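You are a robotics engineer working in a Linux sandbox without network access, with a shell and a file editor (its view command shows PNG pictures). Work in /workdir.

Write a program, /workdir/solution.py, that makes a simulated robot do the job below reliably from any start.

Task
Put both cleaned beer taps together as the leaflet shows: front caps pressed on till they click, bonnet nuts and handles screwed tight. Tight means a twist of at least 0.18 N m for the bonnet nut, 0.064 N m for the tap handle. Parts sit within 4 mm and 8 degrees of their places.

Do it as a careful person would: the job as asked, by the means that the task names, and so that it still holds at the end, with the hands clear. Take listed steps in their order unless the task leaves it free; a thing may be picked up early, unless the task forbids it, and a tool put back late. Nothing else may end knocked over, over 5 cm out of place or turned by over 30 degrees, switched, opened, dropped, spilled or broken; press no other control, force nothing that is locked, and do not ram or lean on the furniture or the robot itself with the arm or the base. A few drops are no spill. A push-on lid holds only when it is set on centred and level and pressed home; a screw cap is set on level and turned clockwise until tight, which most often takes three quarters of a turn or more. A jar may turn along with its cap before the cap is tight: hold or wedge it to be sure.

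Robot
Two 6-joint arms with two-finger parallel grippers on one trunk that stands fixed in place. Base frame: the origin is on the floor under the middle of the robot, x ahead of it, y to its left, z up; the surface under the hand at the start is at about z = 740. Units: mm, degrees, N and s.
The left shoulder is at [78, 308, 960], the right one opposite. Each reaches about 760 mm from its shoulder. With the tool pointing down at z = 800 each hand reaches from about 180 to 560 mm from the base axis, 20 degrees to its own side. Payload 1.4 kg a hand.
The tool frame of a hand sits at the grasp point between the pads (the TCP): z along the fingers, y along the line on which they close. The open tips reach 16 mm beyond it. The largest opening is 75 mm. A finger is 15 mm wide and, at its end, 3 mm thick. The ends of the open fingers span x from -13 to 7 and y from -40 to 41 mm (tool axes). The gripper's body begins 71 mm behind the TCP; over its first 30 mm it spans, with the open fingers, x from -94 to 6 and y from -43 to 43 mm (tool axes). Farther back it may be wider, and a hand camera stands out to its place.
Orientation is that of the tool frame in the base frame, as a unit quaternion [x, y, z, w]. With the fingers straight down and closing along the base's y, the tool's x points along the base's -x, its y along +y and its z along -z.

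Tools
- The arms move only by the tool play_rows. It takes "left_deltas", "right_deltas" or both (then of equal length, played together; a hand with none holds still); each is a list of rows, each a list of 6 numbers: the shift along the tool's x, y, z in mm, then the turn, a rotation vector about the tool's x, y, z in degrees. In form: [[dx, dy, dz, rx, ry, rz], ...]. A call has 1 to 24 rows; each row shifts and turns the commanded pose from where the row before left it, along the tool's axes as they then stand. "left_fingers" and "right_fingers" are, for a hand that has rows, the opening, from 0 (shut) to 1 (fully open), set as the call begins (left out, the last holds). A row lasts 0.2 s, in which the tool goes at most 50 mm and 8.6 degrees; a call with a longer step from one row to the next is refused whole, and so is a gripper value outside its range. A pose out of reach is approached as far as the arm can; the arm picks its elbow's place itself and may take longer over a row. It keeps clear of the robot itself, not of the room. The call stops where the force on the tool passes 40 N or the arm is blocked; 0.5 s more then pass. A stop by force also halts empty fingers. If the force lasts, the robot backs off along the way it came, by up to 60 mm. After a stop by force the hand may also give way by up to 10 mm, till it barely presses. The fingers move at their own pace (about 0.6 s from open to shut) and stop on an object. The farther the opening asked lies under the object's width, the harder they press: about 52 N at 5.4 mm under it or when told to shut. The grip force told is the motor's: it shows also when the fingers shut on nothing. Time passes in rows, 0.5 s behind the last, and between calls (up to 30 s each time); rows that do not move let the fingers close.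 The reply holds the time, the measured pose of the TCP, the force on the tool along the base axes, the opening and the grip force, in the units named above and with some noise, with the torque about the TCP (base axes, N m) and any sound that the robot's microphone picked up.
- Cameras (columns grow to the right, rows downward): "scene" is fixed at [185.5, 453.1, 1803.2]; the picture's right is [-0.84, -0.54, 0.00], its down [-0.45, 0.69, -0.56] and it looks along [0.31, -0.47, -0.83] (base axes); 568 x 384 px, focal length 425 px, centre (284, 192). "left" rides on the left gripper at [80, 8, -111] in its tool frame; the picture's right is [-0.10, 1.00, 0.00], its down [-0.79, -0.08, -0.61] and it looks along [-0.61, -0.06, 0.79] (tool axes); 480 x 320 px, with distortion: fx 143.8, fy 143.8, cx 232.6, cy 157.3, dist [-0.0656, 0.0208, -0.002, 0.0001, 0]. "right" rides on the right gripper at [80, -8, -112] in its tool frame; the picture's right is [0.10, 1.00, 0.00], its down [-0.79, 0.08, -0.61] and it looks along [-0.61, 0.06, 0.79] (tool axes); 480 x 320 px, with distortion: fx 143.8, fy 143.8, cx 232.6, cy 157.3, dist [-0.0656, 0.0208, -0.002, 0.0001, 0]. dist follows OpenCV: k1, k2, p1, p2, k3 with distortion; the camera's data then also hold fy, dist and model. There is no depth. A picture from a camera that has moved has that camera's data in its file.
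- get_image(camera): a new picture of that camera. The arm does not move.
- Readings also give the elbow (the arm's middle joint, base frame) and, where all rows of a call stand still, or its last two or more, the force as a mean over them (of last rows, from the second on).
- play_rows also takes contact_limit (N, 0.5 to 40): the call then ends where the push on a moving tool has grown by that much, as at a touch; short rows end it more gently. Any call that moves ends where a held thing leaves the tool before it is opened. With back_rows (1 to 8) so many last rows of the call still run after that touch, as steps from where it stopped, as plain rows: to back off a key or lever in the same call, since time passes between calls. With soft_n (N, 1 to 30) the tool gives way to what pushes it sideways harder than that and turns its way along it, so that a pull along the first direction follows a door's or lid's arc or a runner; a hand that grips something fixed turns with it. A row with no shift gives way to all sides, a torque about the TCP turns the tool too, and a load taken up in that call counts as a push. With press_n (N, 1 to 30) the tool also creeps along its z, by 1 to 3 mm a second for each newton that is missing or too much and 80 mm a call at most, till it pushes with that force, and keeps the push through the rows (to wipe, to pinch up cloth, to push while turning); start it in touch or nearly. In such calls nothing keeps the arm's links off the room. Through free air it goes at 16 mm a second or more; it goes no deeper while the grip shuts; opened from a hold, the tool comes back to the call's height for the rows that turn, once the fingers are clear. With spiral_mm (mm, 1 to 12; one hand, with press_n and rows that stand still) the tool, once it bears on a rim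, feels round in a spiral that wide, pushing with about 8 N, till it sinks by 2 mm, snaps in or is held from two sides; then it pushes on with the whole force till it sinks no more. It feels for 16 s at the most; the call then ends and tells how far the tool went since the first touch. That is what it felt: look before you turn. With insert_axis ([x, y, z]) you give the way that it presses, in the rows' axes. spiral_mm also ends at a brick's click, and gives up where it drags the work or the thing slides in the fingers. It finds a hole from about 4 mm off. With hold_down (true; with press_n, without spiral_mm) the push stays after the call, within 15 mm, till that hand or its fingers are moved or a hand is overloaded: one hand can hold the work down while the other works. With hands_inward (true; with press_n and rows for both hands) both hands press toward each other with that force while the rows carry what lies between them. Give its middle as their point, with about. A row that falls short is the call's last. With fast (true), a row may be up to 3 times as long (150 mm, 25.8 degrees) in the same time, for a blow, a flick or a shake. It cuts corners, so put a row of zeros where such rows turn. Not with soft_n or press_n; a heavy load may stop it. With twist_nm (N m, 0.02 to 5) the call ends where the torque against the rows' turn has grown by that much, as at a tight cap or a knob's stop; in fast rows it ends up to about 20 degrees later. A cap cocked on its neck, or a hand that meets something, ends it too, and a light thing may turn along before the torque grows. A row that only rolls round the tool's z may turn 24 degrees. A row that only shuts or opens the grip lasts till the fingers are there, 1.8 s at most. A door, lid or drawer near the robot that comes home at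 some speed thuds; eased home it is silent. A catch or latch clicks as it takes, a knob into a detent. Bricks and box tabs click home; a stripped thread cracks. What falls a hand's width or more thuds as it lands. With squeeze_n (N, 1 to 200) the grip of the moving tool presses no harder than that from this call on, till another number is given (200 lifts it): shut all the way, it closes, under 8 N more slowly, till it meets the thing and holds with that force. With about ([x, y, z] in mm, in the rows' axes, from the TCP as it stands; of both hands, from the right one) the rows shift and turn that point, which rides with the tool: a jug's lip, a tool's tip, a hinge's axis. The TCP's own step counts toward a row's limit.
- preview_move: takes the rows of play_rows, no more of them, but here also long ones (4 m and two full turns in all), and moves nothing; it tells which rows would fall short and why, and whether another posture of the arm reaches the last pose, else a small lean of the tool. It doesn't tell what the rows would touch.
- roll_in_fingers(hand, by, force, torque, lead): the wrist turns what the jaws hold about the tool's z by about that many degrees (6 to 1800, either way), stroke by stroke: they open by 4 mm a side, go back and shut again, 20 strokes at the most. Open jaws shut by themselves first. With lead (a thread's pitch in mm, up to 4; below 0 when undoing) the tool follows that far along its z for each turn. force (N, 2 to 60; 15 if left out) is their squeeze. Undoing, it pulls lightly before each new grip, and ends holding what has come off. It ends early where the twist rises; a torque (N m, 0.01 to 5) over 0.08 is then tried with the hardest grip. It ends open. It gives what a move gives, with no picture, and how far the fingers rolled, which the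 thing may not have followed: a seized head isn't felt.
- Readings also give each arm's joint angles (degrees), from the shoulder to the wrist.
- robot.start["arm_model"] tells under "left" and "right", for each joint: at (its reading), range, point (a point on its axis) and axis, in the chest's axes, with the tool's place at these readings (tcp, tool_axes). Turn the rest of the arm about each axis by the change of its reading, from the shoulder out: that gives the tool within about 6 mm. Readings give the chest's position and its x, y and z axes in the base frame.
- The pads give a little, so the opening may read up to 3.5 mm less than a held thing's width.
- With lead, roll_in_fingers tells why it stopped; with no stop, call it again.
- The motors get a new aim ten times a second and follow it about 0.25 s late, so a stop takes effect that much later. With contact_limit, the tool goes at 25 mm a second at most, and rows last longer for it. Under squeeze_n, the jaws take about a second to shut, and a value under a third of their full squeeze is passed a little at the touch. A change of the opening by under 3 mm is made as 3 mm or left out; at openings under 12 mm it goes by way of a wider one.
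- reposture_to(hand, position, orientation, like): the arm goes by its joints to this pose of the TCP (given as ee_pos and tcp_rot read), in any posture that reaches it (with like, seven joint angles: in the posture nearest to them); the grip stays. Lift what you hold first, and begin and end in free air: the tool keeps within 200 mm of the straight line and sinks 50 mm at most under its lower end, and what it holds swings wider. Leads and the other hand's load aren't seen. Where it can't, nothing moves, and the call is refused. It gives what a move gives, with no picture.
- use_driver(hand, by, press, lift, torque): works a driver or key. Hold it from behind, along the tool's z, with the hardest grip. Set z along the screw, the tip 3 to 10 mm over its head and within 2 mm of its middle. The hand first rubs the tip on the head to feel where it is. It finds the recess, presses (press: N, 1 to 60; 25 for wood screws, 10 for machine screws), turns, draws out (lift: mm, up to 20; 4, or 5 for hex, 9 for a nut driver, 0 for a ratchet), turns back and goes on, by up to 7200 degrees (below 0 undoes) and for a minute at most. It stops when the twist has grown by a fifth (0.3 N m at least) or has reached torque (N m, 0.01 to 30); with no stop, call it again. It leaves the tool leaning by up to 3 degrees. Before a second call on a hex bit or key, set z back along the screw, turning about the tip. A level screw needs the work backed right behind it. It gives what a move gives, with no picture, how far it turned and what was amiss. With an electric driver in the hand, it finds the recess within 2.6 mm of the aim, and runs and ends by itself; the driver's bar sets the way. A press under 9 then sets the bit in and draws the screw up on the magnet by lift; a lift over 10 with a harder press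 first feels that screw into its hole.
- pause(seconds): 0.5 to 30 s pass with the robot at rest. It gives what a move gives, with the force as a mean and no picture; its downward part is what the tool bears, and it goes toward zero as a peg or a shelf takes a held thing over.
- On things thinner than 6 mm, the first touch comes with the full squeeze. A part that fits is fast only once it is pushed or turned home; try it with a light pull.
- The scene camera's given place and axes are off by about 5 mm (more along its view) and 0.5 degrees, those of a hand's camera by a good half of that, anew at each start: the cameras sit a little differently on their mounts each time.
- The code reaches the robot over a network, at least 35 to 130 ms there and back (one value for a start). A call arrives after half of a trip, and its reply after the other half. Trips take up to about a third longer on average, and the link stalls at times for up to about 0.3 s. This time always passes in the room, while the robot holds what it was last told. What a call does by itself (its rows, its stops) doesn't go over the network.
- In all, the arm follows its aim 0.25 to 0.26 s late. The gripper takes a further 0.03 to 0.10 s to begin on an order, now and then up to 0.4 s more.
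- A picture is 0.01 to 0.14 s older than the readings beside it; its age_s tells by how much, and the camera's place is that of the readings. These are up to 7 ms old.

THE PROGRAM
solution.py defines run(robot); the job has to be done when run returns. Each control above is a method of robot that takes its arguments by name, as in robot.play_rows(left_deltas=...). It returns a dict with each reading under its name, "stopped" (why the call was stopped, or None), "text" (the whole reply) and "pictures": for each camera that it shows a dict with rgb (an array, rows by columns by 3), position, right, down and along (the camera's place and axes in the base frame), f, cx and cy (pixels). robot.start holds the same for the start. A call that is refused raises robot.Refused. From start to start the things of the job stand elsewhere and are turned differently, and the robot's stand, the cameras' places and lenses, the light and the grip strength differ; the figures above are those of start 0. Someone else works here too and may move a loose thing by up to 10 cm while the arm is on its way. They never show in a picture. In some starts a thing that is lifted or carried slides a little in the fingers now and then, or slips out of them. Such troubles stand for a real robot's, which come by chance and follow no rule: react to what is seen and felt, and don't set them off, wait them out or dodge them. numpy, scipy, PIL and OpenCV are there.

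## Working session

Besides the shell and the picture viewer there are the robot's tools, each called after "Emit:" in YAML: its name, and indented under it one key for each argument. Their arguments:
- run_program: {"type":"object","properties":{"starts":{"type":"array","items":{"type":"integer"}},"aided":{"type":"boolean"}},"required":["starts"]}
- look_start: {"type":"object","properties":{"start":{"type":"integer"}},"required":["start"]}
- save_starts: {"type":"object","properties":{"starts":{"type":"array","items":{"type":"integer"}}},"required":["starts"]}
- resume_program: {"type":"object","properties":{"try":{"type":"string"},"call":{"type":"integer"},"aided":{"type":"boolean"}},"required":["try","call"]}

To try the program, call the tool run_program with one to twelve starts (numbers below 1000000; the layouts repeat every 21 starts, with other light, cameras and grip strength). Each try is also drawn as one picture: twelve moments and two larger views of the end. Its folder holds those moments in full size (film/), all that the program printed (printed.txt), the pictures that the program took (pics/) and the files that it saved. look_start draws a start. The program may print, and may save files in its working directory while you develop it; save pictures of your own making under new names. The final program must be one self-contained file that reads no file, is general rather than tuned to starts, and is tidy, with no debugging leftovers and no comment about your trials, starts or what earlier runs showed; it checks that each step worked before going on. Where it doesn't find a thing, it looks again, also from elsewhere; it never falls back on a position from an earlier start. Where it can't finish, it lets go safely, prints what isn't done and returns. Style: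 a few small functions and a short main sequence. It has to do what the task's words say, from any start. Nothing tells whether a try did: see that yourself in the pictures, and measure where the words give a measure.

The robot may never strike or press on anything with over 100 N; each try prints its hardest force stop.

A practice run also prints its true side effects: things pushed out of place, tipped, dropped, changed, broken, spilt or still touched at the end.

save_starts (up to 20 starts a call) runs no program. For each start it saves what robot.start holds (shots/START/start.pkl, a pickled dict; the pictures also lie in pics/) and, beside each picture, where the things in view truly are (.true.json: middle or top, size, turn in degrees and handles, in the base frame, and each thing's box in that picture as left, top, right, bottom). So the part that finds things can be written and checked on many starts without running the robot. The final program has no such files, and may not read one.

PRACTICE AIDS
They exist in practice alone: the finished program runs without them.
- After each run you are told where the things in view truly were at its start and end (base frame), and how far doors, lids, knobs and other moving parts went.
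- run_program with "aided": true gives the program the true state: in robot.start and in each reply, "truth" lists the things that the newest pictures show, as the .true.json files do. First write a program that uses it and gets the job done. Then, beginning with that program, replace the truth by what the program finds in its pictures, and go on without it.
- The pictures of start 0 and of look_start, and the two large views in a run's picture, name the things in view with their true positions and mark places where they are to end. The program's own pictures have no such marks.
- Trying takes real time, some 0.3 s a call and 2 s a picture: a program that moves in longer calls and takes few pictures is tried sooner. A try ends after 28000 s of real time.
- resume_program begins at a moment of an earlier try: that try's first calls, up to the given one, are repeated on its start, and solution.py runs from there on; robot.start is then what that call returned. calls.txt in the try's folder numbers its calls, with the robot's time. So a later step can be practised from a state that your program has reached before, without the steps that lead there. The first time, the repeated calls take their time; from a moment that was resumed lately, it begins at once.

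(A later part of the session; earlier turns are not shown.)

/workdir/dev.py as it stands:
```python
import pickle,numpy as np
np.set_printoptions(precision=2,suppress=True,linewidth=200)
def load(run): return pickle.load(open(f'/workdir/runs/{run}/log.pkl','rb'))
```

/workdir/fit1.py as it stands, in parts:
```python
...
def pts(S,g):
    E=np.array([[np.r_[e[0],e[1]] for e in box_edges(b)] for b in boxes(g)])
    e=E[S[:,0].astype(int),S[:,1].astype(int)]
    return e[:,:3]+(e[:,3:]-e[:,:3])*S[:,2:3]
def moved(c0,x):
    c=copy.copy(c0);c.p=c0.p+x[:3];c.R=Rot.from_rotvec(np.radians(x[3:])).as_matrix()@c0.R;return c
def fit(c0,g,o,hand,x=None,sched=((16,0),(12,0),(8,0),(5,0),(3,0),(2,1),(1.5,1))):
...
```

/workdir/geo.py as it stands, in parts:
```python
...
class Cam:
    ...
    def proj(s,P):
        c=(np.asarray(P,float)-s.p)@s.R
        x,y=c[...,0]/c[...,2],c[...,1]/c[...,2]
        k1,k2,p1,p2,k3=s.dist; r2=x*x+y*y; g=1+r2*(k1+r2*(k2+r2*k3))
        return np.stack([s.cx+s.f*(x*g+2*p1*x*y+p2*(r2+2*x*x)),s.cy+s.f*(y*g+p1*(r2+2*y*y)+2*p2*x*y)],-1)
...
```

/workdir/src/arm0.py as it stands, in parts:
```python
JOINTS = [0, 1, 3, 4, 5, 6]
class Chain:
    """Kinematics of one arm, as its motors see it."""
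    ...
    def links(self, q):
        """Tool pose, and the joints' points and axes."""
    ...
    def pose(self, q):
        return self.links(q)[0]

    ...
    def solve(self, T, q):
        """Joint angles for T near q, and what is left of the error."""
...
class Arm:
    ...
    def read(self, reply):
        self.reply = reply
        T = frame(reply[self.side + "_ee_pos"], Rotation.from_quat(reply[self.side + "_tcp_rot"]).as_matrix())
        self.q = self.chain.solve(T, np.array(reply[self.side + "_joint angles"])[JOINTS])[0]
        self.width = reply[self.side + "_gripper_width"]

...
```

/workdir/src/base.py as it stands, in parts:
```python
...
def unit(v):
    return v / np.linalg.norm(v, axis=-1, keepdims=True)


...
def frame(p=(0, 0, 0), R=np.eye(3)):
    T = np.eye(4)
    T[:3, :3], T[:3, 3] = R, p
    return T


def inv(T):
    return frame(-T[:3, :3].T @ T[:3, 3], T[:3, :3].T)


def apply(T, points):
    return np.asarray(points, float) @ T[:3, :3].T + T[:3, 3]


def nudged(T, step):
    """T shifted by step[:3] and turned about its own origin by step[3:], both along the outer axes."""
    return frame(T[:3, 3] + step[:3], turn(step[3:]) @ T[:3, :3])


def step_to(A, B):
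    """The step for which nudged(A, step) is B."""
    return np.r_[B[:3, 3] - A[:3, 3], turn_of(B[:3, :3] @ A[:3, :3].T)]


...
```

View /workdir/pics/a.png

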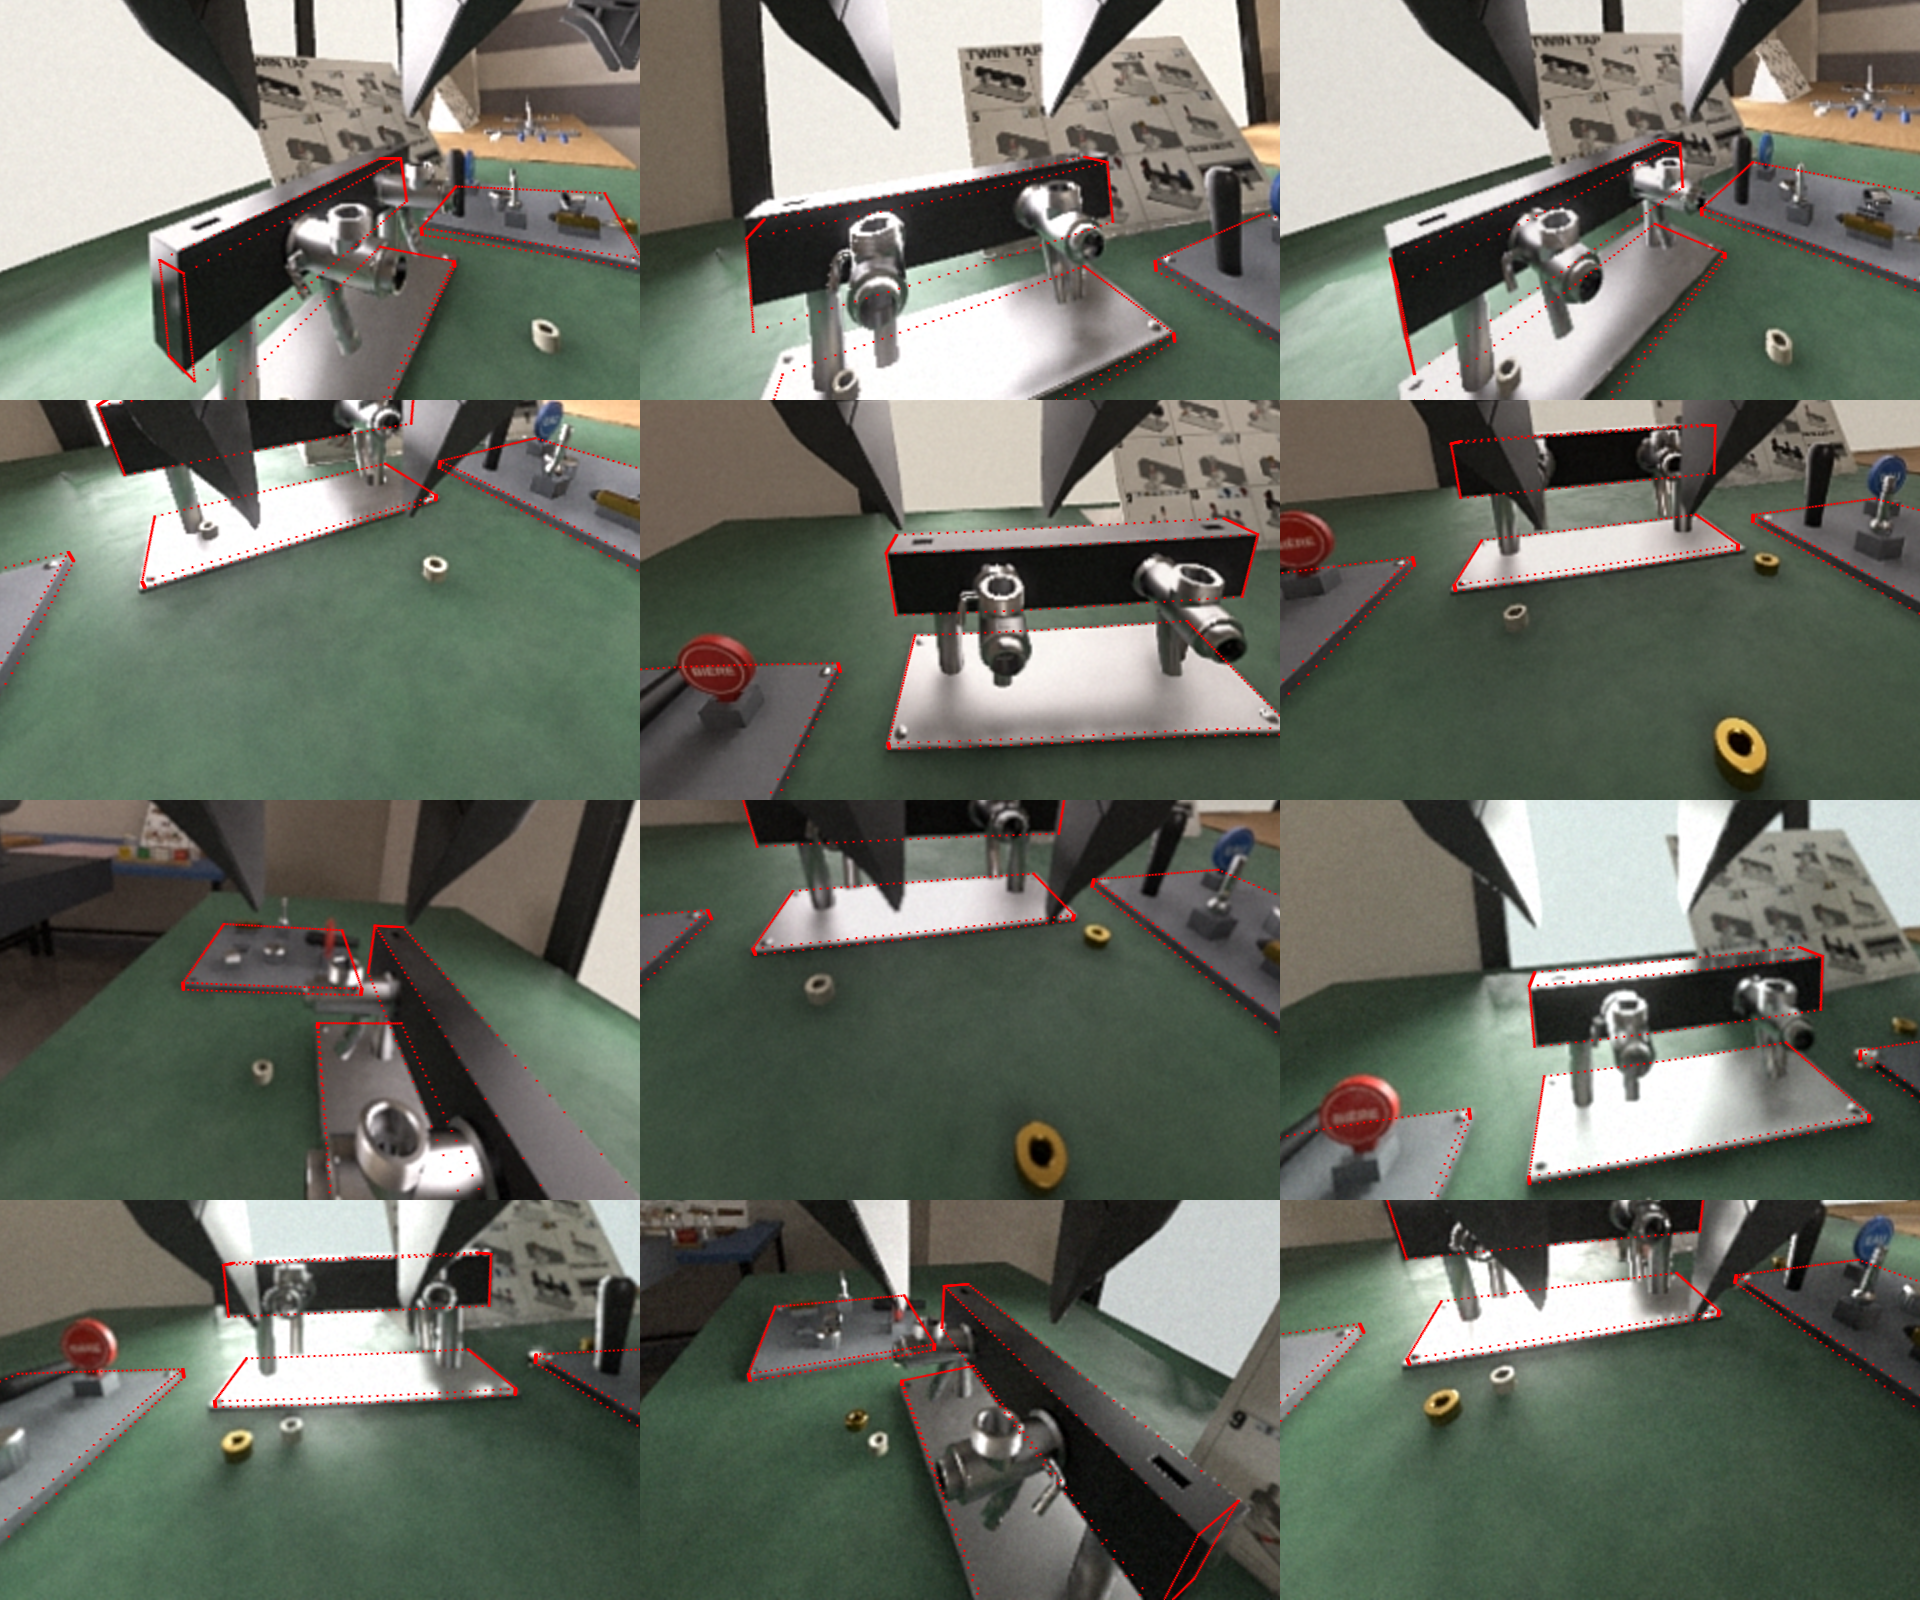

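```bash
cd /workdir; cat > t10.py <<'E'
from dev import *
exec(open('src/base.py').read());exec(open('src/arm0.py').read())
from fit1 import *
g=dict(tx0=380,tx1=610,ty0=100,ty1=300,px0=548,px1=645,fy=-100,pw=137.5,bx0=596,bx1=626,bw=135,bz0=812.5,bz1=866)
def torques(ch,q):
    T,P,A=ch.links(q)
    masses=[(1,1.47,(P[1]+P[2])/2),(2,.98,(P[2]+P[3])/2),(3,.47,(P[3]+P[4])/2),(4,.4,P[5]),(5,.7,apply(T,[-42,0,-100]))]
    return np.array([sum(m*9.81e-3*np.cross(c-P[j],-Z)@A[j] for k,m,c in masses if k>=j) for j in range(6)])
def model(ch,q,M,x):
    t=torques(ch,q)
    T=ch.pose(q+x[:6]+x[6:12]*t+x[21:27]*np.tanh(t/.03))@M@nudged(np.eye(4),x[12:18])
    return frame(x[18:21])@T
def info(c,d,o):
    S,m,w,r=d;P=pts(S,g)+o;W=w*(abs(r)<.7)
    f=lambda x:((moved(c,x).proj(P)-m)*S[:,6:]).sum(1)*W
    J=np.array([(f(.01*e)-f(np.zeros(6)))/.01 for e in np.eye(6)]).T
    H=J.T@J/1.**2
    C=np.linalg.inv(H+1e-4*np.eye(6))+np.diag([.3,.3,.3,.07,.07,.07])**2
    return np.linalg.cholesky(np.linalg.inv(C)).T
if __name__=='__main__':
  import sys
  for s in map(int,sys.argv[1:]):
    D=load(f'008_start{s}');o,C=pickle.load(open(f'cal{s}.pkl','rb'));res={}
    for h in('left','right'):
        ch=Chain(D['start'],h);L=[list(c) for c in C if c[0]==h]
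        Ms=[inv(ch.pose(l[1]))@frame(l[2].p,l[2].R) for l in L]
        M=nudged(Ms[0],np.mean([step_to(Ms[0],m) for m in Ms],0))
        # joints consistent with the picture's own camera pose
        for l in L: l[1]=ch.solve(frame(l[2].p,l[2].R)@inv(M),l[1])[0]
        pri=np.r_[[2]*6,[.01,.3,.3,1,1,1],[3]*3,[.4]*3,[1,1,1],[.001]*6]
        x=np.zeros(27)
        for it in range(3):
            Ob=[]
            for l in L:
                x0=l[3] if it==0 else step_to(frame(l[2].p,l[2].R),model(ch,l[1],M,x))
                y,d=fit(l[2],g,o,True,x0,((3,1),(2,1),(1.5,1)) if it else ((1.5,1),))
                k=0 if d is None else np.mean((abs(d[3])<.5)&(d[2]>0))
                if k>.5: c=moved(l[2],y);Ob.append((l[1],frame(c.p,c.R),info(c,d,o),l[2]))
            f=lambda x:np.r_[np.concatenate([W@step_to(T,model(ch,q,M,x)) for q,T,W,_ in Ob]),x/pri]
            S=least_squares(f,x,loss='soft_l1',max_nfev=10);x=S.x
        E=np.array([step_to(T@inv(M),model(ch,q,M,x)@inv(M)) for q,T,W,_ in Ob])
        print(s,h,len(Ob),len(L),'off',x[:6],'comp',x[6:12],'cam',x[12:18],x[18:21],'\n  rms',np.sqrt(np.mean(S.fun**2)).round(2),E.std(0),np.median(abs(E),0)*1.48)
        res[h]=(M,x,Ob,L)
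    pickle.dump(res,open(f'cal{s}b.pkl','wb'))
E
time (python3 t10.py 3 17 & python3 t10.py 10 9; wait)
```

```text
10 left 44 48 off [-0.01  0.34  0.58 -1.12 -0.43 -0.67] comp [-0.    0.02 -0.07  0.2   0.32 -0.  ] cam [ 0.36  0.57 -5.53 -0.48 -0.12 -0.08] [-1.27  0.71  3.43] 
  rms 1.61 [2.01 1.02 1.15 0.19 0.45 0.27] [1.88 0.93 1.22 0.15 0.59 0.22]
10 right 34 46 off [ 0.23 -1.14  1.59 -1.65  0.44 -0.14] comp [-0.    0.09 -0.2   0.38 -0.02 -0.01] cam [-0.42 -2.09 -2.09 -0.01 -0.14 -0.09] [-2.27  0.21  0.74] 
  rms 1.27 [1.21 0.94 0.92 0.19 0.36 0.19] [1.42 0.84 1.23 0.11 0.46 0.2 ]
9 left 27 48 off [ 0.29 -1.7   0.44 -3.4   1.04 -1.01] comp [0.   0.1  0.13 0.04 0.18 0.  ] cam [-2.05 -0.31 -1.47 -0.26  0.26  0.43] [-8.48 -2.    0.66] 
  rms 1.44 [2.2  1.82 1.06 0.28 0.39 0.41] [2.24 1.18 0.58 0.22 0.34 0.24]
9 right 36 48 off [ 0.19 -1.33  1.09 -3.19 -0.55  1.35] comp [ 0.    0.1  -0.2   0.76  0.86 -0.  ] cam [ 0.98 -4.72 -0.24 -0.5   0.09  0.09] [-11.35  -3.37   0.53] 
  rms 1.54 [1.61 1.58 1.17 0.24 0.36 0.28] [1.22 0.84 1.17 0.18 0.37 0.2 ]
3 left 41 48 off [-0.47 -0.14  0.74  0.9  -1.18  0.51] comp [-0.    0.09 -0.18  0.7  -0.68 -0.  ] cam [-1.4  -0.57 -1.6  -0.25  0.14  0.14] [7.4  0.34 0.59] 
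  rms 2.02 [1.9  1.55 1.14 0.28 0.46 0.37] [1.83 1.23 1.46 0.13 0.5  0.32]
3 right 39 48 off [-0.24 -0.57  1.19 -1.83 -1.17 -1.74] comp [-0.    0.07 -0.18  0.29  0.06  0.  ] cam [ 3.98  1.8   2.7   0.07  0.1  -0.12] [-4.41 -0.44 -0.41] 
  rms 1.33 [1.81 1.71 0.85 0.25 0.32 0.28] [1.52 1.06 0.89 0.11 0.37 0.21]
17 left 35 38 off [-0.07 -1.08 -0.96 -1.56  0.34  0.27] comp [-0.    0.13  0.24 -0.25 -0.6  -0.01] cam [-2.1   2.52 -4.75 -0.18 -0.17 -0.05] [-3.79  0.42  1.45] 
  rms 1.77 [2.19 1.28 1.45 0.26 0.39 0.41] [1.77 1.77 1.49 0.22 0.43 0.49]
17 right 38 46 off [-0.01 -1.17  1.81 -4.81 -0.35  0.58] comp [ 0.    0.09 -0.17  0.21  0.04  0.01] cam [ 0.78 -0.66 -0.31 -0.19  0.44  0.26] [-14.15   0.08   3.19] 
  rms 1.5 [1.61 1.24 0.63 0.22 0.26 0.23] [1.23 0.78 0.66 0.1  0.27 0.12]
real	1m29.900s
user	2m53.446s
sys	0m0.713s
```

```bash
cd /workdir; cat > t11.py <<'E'
from t10 import *
import sys
def hist(D,h,ch):
    Q=[];idx={}
    for i,(name,kw,r) in enumerate(D['log']):
        if name in('play_rows','reposture_to'):
            T=frame(r[h+'_ee_pos'],Rotation.from_quat(r[h+'_tcp_rot']).as_matrix())
            if name=='reposture_to' or h+'_deltas' in kw: Q.append(ch.solve(T,np.array(r[h+'_joint angles'])[JOINTS])[0])
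        elif h in r['pictures']: idx[tuple(np.round(r['pictures'][h]['position'],1))]=len(Q)-1
    return np.array(Q),idx
def play(Q,w):
    d=np.zeros(6);o=[d]
    for dq in np.diff(Q,axis=0): d=np.clip(d-dq/w,-1,1);o.append(d)
    return np.array(o)
sets=[]
for s in(3,17,10,9):
    D=load(f'008_start{s}');res=pickle.load(open(f'cal{s}b.pkl','rb'))
    for h in res:
        M,x,Ob,L=res[h];ch=Chain(D['start'],h);Q,idx=hist(D,h,ch);P=play(Q,.3)
        rows=[]
        for q,T,W,c in Ob:
            T0=model(ch,q,M,x);t=torques(ch,q);d=P[idx[tuple(np.round(c.p,1))]]
            Tt,pts_,ax=ch.links(q);cp=T0[:3,3]
            J=np.vstack([np.radians(np.cross(ax,cp-pts_)).T,ax.T])
            Rm=np.kron(np.eye(2),T0[:3,:3])
            base=np.eye(6);base[:3,3:]=np.radians(np.cross(np.eye(3),cp-pts_[0])).T
            ln=np.vstack([np.array([unit(pts_[2]-pts_[1]),unit(pts_[3]-pts_[2]),ax[1],np.cross(ax[1],Z)]).T,np.zeros((3,4))])
            F=dict(off=(J,[2]*6),comp=(J*t,[.01,.3,.3,1,1,1]),cam=(Rm,[3]*3+[.4]*3),pos=(base[:,:3],[10,10,1]),rot=(base[:,3:],[1]*3),
                   back=(J*d,[.5]*6),sgn=(J*np.tanh(t/.02),[.001,.001,.001,.5,.5,.5]),ln=(ln,[3]*4),
                   scale=(J*(q-[0,20,100,30,90,0])/57,[1]*6),ecc=(J*((q-[0,20,100,30,90,0])/57)**2,[1]*6))
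            cur=J@(x[:6]+x[6:12]*t)+Rm@x[12:18]+np.r_[x[18:21],0,0,0]
            rows.append((F,step_to(T0,T)+cur,W,J,q,t))
        sets.append((s,h,rows))
pickle.dump(sets,open('sets.pkl','wb'))
E
python3 t11.py; cat > t12.py <<'E'
from dev import *
sets=pickle.load(open('sets.pkl','rb'))
def solve(rows,keys):
    A=np.vstack([W@np.hstack([F[k][0] for k in keys]) for F,y,W,*_ in rows]);b=np.concatenate([W@y for F,y,W,*_ in rows])
    pri=np.concatenate([rows[0][0][k][1] for k in keys]);w=np.ones(len(b))
    for i in range(8):
        x=np.linalg.solve((A*w[:,None]).T@A+np.diag(1/pri**2),(A*w[:,None]).T@b);r=A@x-b;w=1/(1+(r/2)**2)
    return x,np.median(abs(r))*1.48
B=['off','comp','cam','pos']
for ex in([],['rot'],['back'],['sgn'],['ln'],['scale'],['scale','ecc'],['back','sgn'],['back','scale','ecc']):
    out=[solve(r,B+ex) for s,h,r in sets]
    print(ex,np.array([o[1] for o in out]))
    if ex in(['back'],['scale'],['sgn']):
        for x,_ in out: print('    ',x[21:],x[18:21])
E
python3 t12.py
```

```text
[] [1.74 1.14 1.41 0.92 1.32 1.28 1.1  1.11]
['rot'] [1.27 1.09 1.08 0.91 1.17 0.97 1.24 0.9 ]
['back'] [1.65 1.08 1.17 0.87 1.04 1.18 0.94 1.04]
     [ 0.07  0.07  0.01 -0.   -0.01 -0.02] [ 8.3  -0.11  0.23]
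     [ 0.02  0.01  0.01  0.04 -0.05  0.  ] [-4.81 -0.19 -0.77]
     [ 0.08  0.04 -0.    0.01  0.04  0.01] [-3.94  0.42  0.51]
     [0.05 0.04 0.04 0.03 0.01 0.  ] [-13.96   0.64   0.56]
     [ 0.05  0.04 -0.01  0.   -0.04 -0.02] [-0.99  0.27  1.37]
     [ 0.05 -0.01 -0.02  0.02 -0.05  0.01] [-3.46  0.67  0.33]
     [ 0.09  0.   -0.03 -0.04 -0.04 -0.01] [-8.67 -2.72  0.27]
     [ 0.03  0.02  0.02  0.03 -0.01  0.02] [-11.64  -3.32   0.05]
['sgn'] [1.73 1.13 1.41 0.86 1.32 1.27 1.13 1.14]
     [ 0.   -0.    0.    0.06 -0.01 -0.02] [7.53 0.34 0.25]
     [ 0.   -0.    0.   -0.11  0.04  0.01] [-4.76 -0.15 -0.5 ]
     [ 0.   -0.   -0.   -0.09 -0.01 -0.14] [-4.04  0.41  0.99]
     [ 0.   -0.    0.   -0.26  0.06  0.1 ] [-14.07   0.29   1.17]
     [ 0.    0.    0.   -0.05 -0.   -0.05] [-1.22  0.61  1.48]
     [ 0.   -0.    0.   -0.1  -0.   -0.14] [-2.8   0.51  0.64]
     [ 0.   -0.    0.   -0.2   0.08 -0.01] [-9.39 -2.44  0.36]
     [ 0.   -0.    0.   -0.18  0.04 -0.02] [-11.45  -3.51   0.35]
['ln'] [1.6  0.98 1.47 0.97 1.18 1.07 1.19 1.13]
['scale'] [1.56 0.98 1.42 0.99 1.26 1.14 1.07 0.98]
     [0.58 0.1  0.67 0.11 0.16 0.12] [12.17 -0.37 -0.27]
     [ 0.05  0.4   0.54  0.47  0.48 -0.13] [-3.83 -0.78 -0.94]
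     [ 0.22  0.53  0.21 -0.02  0.38  0.27] [-3.19 -0.49  0.25]
     [ 0.14  0.27  0.17 -0.41  0.22  0.19] [-13.29  -0.03   0.97]
     [ 0.36 -0.04  0.68  0.57  0.44  0.06] [1.75 0.18 0.37]
     [ 0.03  0.15  0.46 -0.23  0.54 -0.08] [-2.41 -1.31 -0.78]
     [-0.21  0.2  -0.05 -0.19  0.39  0.08] [-10.81  -1.92   0.38]
     [-0.   -0.04  0.47 -0.68 -0.32  0.05] [-11.4   -4.79  -0.17]
['scale', 'ecc'] [1.46 0.94 1.36 1.   1.13 1.01 1.1  1.02]
['back', 'sgn'] [1.55 1.07 1.22 0.83 1.08 1.18 0.97 1.03]
['back', 'scale', 'ecc'] [1.27 0.93 1.29 0.88 0.98 0.86 0.96 1.  ]
```

```bash
cd /workdir; ls; cat src/base.py src/arm0.py src/rec.py
```

```text
body.py
cal10.pkl
cal10b.pkl
cal17.pkl
cal17b.pkl
cal3.pkl
cal3b.pkl
cal9.pkl
cal9b.pkl
dev.py
fit0.py
fit1.pkl
fit1.py
geo.py
kin.py
layouts.py
leaf.py
m2.py
mont.py
pics
plot.py
runs
sets.pkl
shots
solution.py
src
start0
t1.py
t10.py
t11.py
t12.py
t2.py
t3.py
t4.py
t5.py
t6.py
t7.py
t8.py
t9.py
tl.py
tl2.py
import itertools

import cv2
import numpy as np
from scipy.ndimage import gaussian_filter1d
from scipy.optimize import least_squares
from scipy.spatial.transform import Rotation

X, Y, Z = np.eye(3)


def vec(*v):
    return np.array(v, float)


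def unit(v):
    return v / np.linalg.norm(v, axis=-1, keepdims=True)


def turn(rotvec):
    """Rotation matrix of a rotation vector in degrees."""
    return cv2.Rodrigues(np.radians(np.asarray(rotvec, float)))[0]


def turn_of(R):
    return Rotation.from_matrix(R).as_rotvec(degrees=True)


def frame(p=(0, 0, 0), R=np.eye(3)):
    T = np.eye(4)
    T[:3, :3], T[:3, 3] = R, p
    return T


def inv(T):
    return frame(-T[:3, :3].T @ T[:3, 3], T[:3, :3].T)


def apply(T, points):
    return np.asarray(points, float) @ T[:3, :3].T + T[:3, 3]


def nudged(T, step):
    """T shifted by step[:3] and turned about its own origin by step[3:], both along the outer axes."""
    return frame(T[:3, 3] + step[:3], turn(step[3:]) @ T[:3, :3])


def step_to(A, B):
    """The step for which nudged(A, step) is B."""
    return np.r_[B[:3, 3] - A[:3, 3], turn_of(B[:3, :3] @ A[:3, :3].T)]


def tool(p, yaw=0, pitch=0):
    """Tool pose whose fingers lean by pitch from straight down toward the heading yaw."""
    return frame(p, turn(Z * yaw) @ turn(-Y * pitch) @ np.diag([-1., 1, -1]))
JOINTS = [0, 1, 3, 4, 5, 6]


class Chain:
    """Kinematics of one arm, as its motors see it."""

    def __init__(self, start, side):
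        model = start["arm_model"][side]
        chest = frame(start["chest position"], np.transpose(start["chest axes"]))
        self.at = np.array(model["at"])[JOINTS]
        self.limits = np.array(model["range"])[JOINTS].T
        self.points = apply(chest, model["point"])[JOINTS]
        self.axes = unit(np.array(model["axis"])[JOINTS] @ chest[:3, :3].T)
        self.tcp = chest @ frame(model["tcp"], Rotation.from_matrix(np.transpose(model["tool_axes"])).as_matrix())

    def links(self, q):
        """Tool pose, and the joints' points and axes."""
        T, points, axes = np.eye(4), [], []
        for point, axis, angle in zip(self.points, self.axes, q - self.at):
            points.append(apply(T, point))
            axes.append(T[:3, :3] @ axis)
            R = turn(axis * angle)
            T = T @ frame(point - R @ point, R)
        return T @ self.tcp, np.array(points), np.array(axes)

    def pose(self, q):
        return self.links(q)[0]

    def jacobian(self, q, at=(0, 0, 0)):
        T, points, axes = self.links(q)
        return np.vstack([np.radians(np.cross(axes, apply(T, at) - points)).T, axes.T])

    def solve(self, T, q):
        """Joint angles for T near q, and what is left of the error."""
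        weight = vec(1, 1, 1, 4, 4, 4)
        for _ in range(40):
            error = step_to(self.pose(q), T) * weight
            if abs(error).max() < .01:
                break
            J = self.jacobian(q) * weight[:, None]
            dq = np.linalg.solve(J.T @ J + .02 * np.eye(6), J.T @ error)
            q = np.clip(q + dq * min(1, 20 / abs(dq).max()), *self.limits)
        return q, abs(error).max()


class Arm:
    SAG = vec(0, .15, .35, -.15, 0, 0)
    KNEE = vec(.13, .1, .16, .2, .08, .14)
    GAIN = vec(.92, .95, .98, .86, .73, .89)
    SCATTER = vec(.07, .13, .17, .12, .07, .07)

    def __init__(self, robot, side):
        self.robot, self.side = robot, side
        self.chain = Chain(robot.start, side)
        self.read(robot.start)
        self.command = self.chain.pose(self.q)

    def read(self, reply):
        self.reply = reply
        T = frame(reply[self.side + "_ee_pos"], Rotation.from_quat(reply[self.side + "_tcp_rot"]).as_matrix())
        self.q = self.chain.solve(T, np.array(reply[self.side + "_joint angles"])[JOINTS])[0]
        self.width = reply[self.side + "_gripper_width"]

    def friction(self, q):
        points = self.chain.links(q)[1]
        out = (points[2:4] - points[1]) @ np.cross(self.chain.links(q)[2][1], Z)
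        return vec(.42, np.clip(.51 + .00176 * out.sum(), .6, 1.8), .98, .98, .75, .78)

    def reposture(self, T):
        self.read(self.robot.reposture_to(hand=self.side, position=T[:3, 3].tolist(),
                                          orientation=Rotation.from_matrix(T[:3, :3]).as_quat().tolist()))
        self.command = T

    def play(self, aims, **options):
        rows = []
        for q in aims:
            goal = self.chain.pose(np.clip(q - self.SAG, *self.chain.limits))
            step = step_to(self.command, goal)
            n = int(max(np.linalg.norm(step[:3]) / 48, np.linalg.norm(step[3:]) / 8.4)) + 1
            for _ in range(n):
                rows.append((step.reshape(2, 3) / n @ self.command[:3, :3]).ravel().tolist())
                self.command = nudged(self.command, step / n)
        for i in range(0, len(rows), 24):
            self.read(self.robot.play_rows(**{self.side + "_deltas": rows[i:i + 24]}, **options))
            if self.reply["stopped"]:
                raise RuntimeError(self.reply["stopped"])

    def follow(self, path):
        path = np.vstack([self.q, path])
        lead = np.zeros(6)
        aims = []
        for a, b in zip(path, path[1:]):
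            lead = np.clip(lead + (b - a) / .15, -1, 1)
            aims.append(b + lead * self.friction(b))
        self.play(aims + [aims[-1], path[-1]])

    def line(self, goal, speed=30):
        start = self.chain.pose(self.q)
        step = step_to(start, goal)
        n = int(max(np.linalg.norm(step[:3]), np.linalg.norm(step[3:]) * 5.5) / speed * 1.4) + 2
        path, q = [], self.q
        for t in np.sin(np.linspace(-np.pi / 2, np.pi / 2, n + 1)[1:]) / 2 + .5:
            q, miss = self.chain.solve(nudged(start, step * t), q)
            if miss > 1:
                raise RuntimeError("out of reach")
            path.append(q)
        self.follow(path)

    def pulse(self, dq, extra=0):
        want = np.maximum(abs(dq), 1e-3) / self.GAIN
        beyond = self.KNEE * np.log(np.expm1(np.minimum(want / self.KNEE, 200)))
        aim = self.q + np.sign(dq) * (self.friction(self.q) + beyond + extra)
        self.play([aim, aim, self.q + dq * .8])

    def best_step(self, error, tolerance, J):
        """Joint step with the least expected error; joints that would only add scatter stay still."""
        A, b = J / tolerance[:, None], error / tolerance
        gain = (A ** 2).sum(0)
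        best = (b @ b, np.zeros(6))
        for used in itertools.product((False, True), repeat=6):
            used = np.array(used)
            if used.any():
                dq = np.zeros(6)
                B = A[:, used]
                dq[used] = np.linalg.solve(B.T @ B + np.diag(.04 * gain[used]), B.T @ b)
                cost = ((b - A @ dq) ** 2).sum() + gain[used] @ (self.SCATTER ** 2 + .04 * dq ** 2)[used]
                best = min(best, (cost, dq), key=lambda c: c[0])
        return best[1]

    def settle(self, goal, tolerance):
        extra = np.zeros((2, 6))
        for i in range(12):
            error = step_to(self.chain.pose(self.q), goal)
            if (abs(error) < tolerance).all():
                return i
            dq = self.best_step(error, tolerance, self.chain.jacobian(self.q))
            if not dq.any():
                return -i
            before, way = self.q, (dq > 0).astype(int)
            self.pulse(dq, extra[way, range(6)])
            extra[way, range(6)] += np.clip(.6 * (dq - self.q + before) * np.sign(dq), -.3, .3)
        return 12
import pickle, time, traceback
class Rec:
    """dev only: records calls"""
    def __init__(s, robot):
        s._r = robot; s.start = robot.start; s.Refused = robot.Refused; s.log = []; s.notes = []
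    def __getattr__(s, name):
        f = getattr(s._r, name)
        def g(**kw):
            r = f(**kw)
            s.log.append((name, kw, dict(r)))
            return r
        return g
    def note(s, *a): s.notes.append((len(s.log),) + a)
    def save(s): pickle.dump(dict(start=s.start, log=s.log, notes=s.notes), open('log.pkl', 'wb'))
def run(robot):
    R = Rec(robot); t = time.time()
    try: main(R)
    except Exception: traceback.print_exc()
    R.save(); print('real', round(time.time() - t), 'cpu', round(time.process_time()))
```

```bash
cd /workdir; cat geo.py dev.py mont.py m2.py layouts.py; cat src/e1.py; cat shots/0/pics/000_scene.true.json | head -c 6000
```

```text
import numpy as np, cv2, pickle, json, glob
from scipy.spatial.transform import Rotation as Rot
from layouts import layout
OFF={}
def off(s):
    L=s%21
    if L not in OFF:
        lv=[t for t in layout(L) if t['name']=='ball lever'][0]['centre']
        OFF[L]=np.array([lv[0]-495,lv[1]-260,0.])
    return OFF[L]
class Cam:
    def __init__(s,p):
        s.p=np.array(p['position'],float); R=np.array([p['right'],p['down'],p['along']],float).T
        s.R=Rot.from_matrix(R).as_matrix()
        s.f,s.cx,s.cy=p['f'],p['cx'],p['cy']; s.dist=np.array(p.get('dist',np.zeros(5)),float); s.rgb=p.get('rgb')
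    def proj(s,P):
        c=(np.asarray(P,float)-s.p)@s.R
        x,y=c[...,0]/c[...,2],c[...,1]/c[...,2]
        k1,k2,p1,p2,k3=s.dist; r2=x*x+y*y; g=1+r2*(k1+r2*(k2+r2*k3))
        return np.stack([s.cx+s.f*(x*g+2*p1*x*y+p2*(r2+2*x*x)),s.cy+s.f*(y*g+p1*(r2+2*y*y)+2*p2*x*y)],-1)
def start(s): return pickle.load(open(f'/workdir/shots/{s}/start.pkl','rb'))
def ortho(cam,P):
    uv=cam.proj(P).astype(np.float32)
    return cv2.remap(cam.rgb,uv[...,0],uv[...,1],cv2.INTER_CUBIC)
import pickle,numpy as np
np.set_printoptions(precision=2,suppress=True,linewidth=200)
def load(run): return pickle.load(open(f'/workdir/runs/{run}/log.pkl','rb'))
import cv2,sys,numpy as np
def mont(files,out,scale=2,cols=2,crop=None,label=True):
    ims=[]
    for f in files:
        im=cv2.imread(f) if isinstance(f,str) else f
        if crop: im=im[crop[1]:crop[3],crop[0]:crop[2]]
        im=cv2.resize(im,None,fx=scale,fy=scale,interpolation=cv2.INTER_CUBIC)
        if isinstance(f,str) and label: cv2.putText(im,f.split('/')[-1][:-4],(3,14),0,.5,(0,255,255),1)
        ims.append(im)
    H=max(i.shape[0] for i in ims);W=max(i.shape[1] for i in ims)
    ims=[cv2.copyMakeBorder(i,0,H-i.shape[0],0,W-i.shape[1],0) for i in ims]
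    while len(ims)%cols: ims.append(ims[0]*0)
    cv2.imwrite(out,np.vstack([np.hstack(ims[i:i+cols]) for i in range(0,len(ims),cols)]))
if __name__=='__main__':
    a=sys.argv
    crop=None
    if ',' in a[4]: crop=list(map(int,a.pop(4).split(',')))
    mont(a[4:],a[1],float(a[2]),int(a[3]),crop)
import sys,cv2,numpy as np
from mont import mont
# upright montage of hand pictures: out scale cols crop files
a=sys.argv
crop=list(map(int,a[4].split(',')))
ims=[]
for f in a[5:]:
    im=cv2.imread(f)[crop[1]:crop[3],crop[0]:crop[2]]
    if 'scene' not in f: im=im[::-1,::-1]
    im=cv2.resize(im,None,fx=float(a[2]),fy=float(a[2]),interpolation=cv2.INTER_CUBIC)
    cv2.putText(im,f.split('/')[-1][:-4],(3,14),0,.5,(0,255,255),1)
    ims.append(im)
mont(ims,a[1],1,int(a[3]))
import json,glob,os
def layout(L):
    seen={}
    for d in glob.glob('/workdir/shots/*'):
        if int(d.split('/')[-1])%21!=L: continue
        for f in glob.glob(d+'/pics/*.true.json'):
            for t in json.load(open(f))['things']:
                k=[k for k in seen if k[0]==t['name'] and max(abs(a-b) for a,b in zip(k[1],t['centre']))<4]
                if not k: seen[(t['name'],tuple(t['centre']))]=t
    return [t for k,t in sorted(seen.items(),key=lambda kv:(kv[0][0],-kv[0][1][1]))]
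if __name__=='__main__':
  for L in range(20):
    T=layout(L)
    lv=[t for t in T if t['name']=='ball lever'][0]['centre']
    o=(lv[0]-495,lv[1]-260)
    out={}
    for t in T:
        n=t['name'].split()[-1]
        if n in('badge','lever'): continue
        c=t['centre']
        if n=='piston' and t['yaw']==-90: continue
        out.setdefault(n,[]).append('%d,%d,%d'%(c[0]-o[0],c[1]-o[1],c[2])+(' y%d'%t['yaw'] if n in('cap','handle','piston') else '')+(' t%d'%t['tilt'] if t['tilt'] and not(n=='cap' and t['tilt']==90) else ''))
    print(L,o,'; '.join(k+' '+' | '.join(v) for k,v in out.items()))
def main(robot):
    lv = [t['centre'] for t in robot.start['truth'] if t['name']=='ball lever'][0]
    o = np.array([lv[0]-495, lv[1]-(260 if lv[1]>0 else -340), 0])
    robot.note('o', o)
    A = [Arm(robot, 'left'), Arm(robot, 'right')]
    rng = np.random.default_rng(1)
    for a, sg in zip(A, (1, -1)): a.reposture(tool([300, sg*400, 960], 0, 20))
    for a, sg, ty in ((A[0], 1, 200), (A[1], -1, -400)):
        V = []
        for i in range(8): V.append(([rng.uniform(400, 540), ty+rng.uniform(-60, 100), rng.uniform(885, 920)], rng.uniform(-50, 50), rng.uniform(5, 40)))
        for i in range(10): V.append(([rng.uniform(500, 570), -100+sg*rng.uniform(0, 90), rng.uniform(915, 950)], rng.uniform(-50, 50), rng.uniform(30, 60)))
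        for i in range(6): V.append(([rng.uniform(420, 480), -100+sg*rng.uniform(0, 70), rng.uniform(820, 860)], rng.uniform(-20, 20), rng.uniform(20, 45)))
        for k, (p, yaw, pit) in enumerate(V):
            p = o + p
            az = np.degrees(np.arctan2(p[1]-sg*300, p[0]-60))
            T = tool(p, yaw + az*(k < 18), pit)
            if k in (8, 18): a.line(tool(o + [440, -100+sg*100, 950], az, 30))
            q, miss = a.chain.solve(T, a.q)
            if miss > .5 or q[2] < 35: continue
            try: a.line(T)
            except RuntimeError as e: print(e); continue
            e0 = step_to(a.chain.pose(a.q), T)
            robot.get_image(camera=a.side); robot.note('pic', a.side, a.q)
            n = a.settle(T, vec(.5, .5, 1.5, 2, 2, 2))
            robot.note('settle', e0, n, step_to(a.chain.pose(a.q), T))
            robot.get_image(camera=a.side); robot.note('pic', a.side, a.q)
        a.line(tool(o + [440, -100+sg*100, 950], 0, 30))
        a.line(tool([300, sg*400, 960], 0, 20))
{"time_s": 0.0, "things": [{"name": "valve piston", "centre": [425.0, 260.0, 767.0], "size": [11.0, 68.0, 11.0], "yaw": -90.0, "tilt": 0, "foot_top_z": [762.0, 773.0], "box": [232, 323, 256, 341]}, {"name": "ball lever", "centre": [495.0, 260.0, 788.0], "size": [16.0, 16.0, 68.0], "yaw": -90.0, "tilt": 0, "foot_top_z": [754.0, 822.0], "box": [216, 307, 223, 319]}, {"name": "ball washer", "centre": [457.0, 198.0, 756.0], "size": [16.0, 16.0, 12.0], "yaw": -84.0, "tilt": 0, "foot_top_z": [750.0, 762.0], "box": [245, 302, 251, 309]}, {"name": "brass collar", "centre": [399.0, 56.0, 746.0], "size": [20.0, 20.0, 12.0], "yaw": -64.0, "tilt": 0, "foot_top_z": [740.0, 752.0], "box": [293, 270, 301, 278]}, {"name": "beer badge", "centre": [567.0, 160.0, 787.0], "size": [50.0, 6.0,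 71.0], "yaw": -90.0, "tilt": 0, "foot_top_z": [752.0, 823.0], "box": [213, 256, 227, 274]}, {"name": "valve piston", "centre": [425.0, -340.0, 767.0], "size": [11.0, 68.0, 11.0], "yaw": -90.0, "tilt": 0, "foot_top_z": [762.0, 773.0]}, {"name": "ball lever", "centre": [495.0, -340.0, 788.0], "size": [16.0, 16.0, 68.0], "yaw": -90.0, "tilt": 0, "foot_top_z": [754.0, 822.0], "box": [335, 143, 340, 157]}, {"name": "brass collar", "centre": [415.0, -527.0, 746.0], "size": [20.0, 20.0, 12.0], "yaw": -25.0, "tilt": 0, "foot_top_z": [740.0, 752.0]}, {"name": "water badge", "centre": [567.0, -440.0, 787.0], "size": [50.0, 6.0, 71.0], "yaw": -90.0, "tilt": 0, "foot_top_z": [752.0, 823.0], "box": [329, 112, 338, 128]}, {"name": "front cap", "centre": [446.0, 134.0, 763.0], "size": [27.0, 27.0, 20.0], "yaw": -105.0, "tilt": 90, "foot_top_z": [750.0, 777.0], "box": [259, 279, 271, 292]}, {"name": "bonnet nut", "centre": [520.0, 188.0, 761.0], "size": [33.0, 33.0, 22.0], "yaw": -57.0, "tilt": 0, "foot_top_z": [750.0, 772.0], "box": [223, 281, 237, 296]}, {"name": "tap handle", "centre": [567.0, 260.0, 797.0], "size": [26.0, 26.0, 94.0], "yaw": -90.0, "tilt": 0, "foot_top_z": [750.0, 844.0], "box": [187, 286, 202, 307]}, {"name": "front cap", "centre": [478.0, -395.0, 763.0], "size": [27.0, 27.0, 20.0], "yaw": -74.0, "tilt": 90, "foot_top_z": [750.0, 777.0], "box": [346, 142, 354, 152]}, {"name": "bonnet nut", "centre": [499.0, -456.0, 761.0], "size": [33.0, 33.0, 22.0], "yaw": -151.0, "tilt": 0, "foot_top_z": [750.0, 772.0], "box": [347, 129, 358, 139]}, {"name": "tap handle", "centre": [583.0, -319.0, 761.0], "size": [26.0, 26.0, 94.0], "yaw": 31.0, "tilt": 86, "foot_top_z": [739.0, 782.0], "box": [305, 137, 314, 164]}]}
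```

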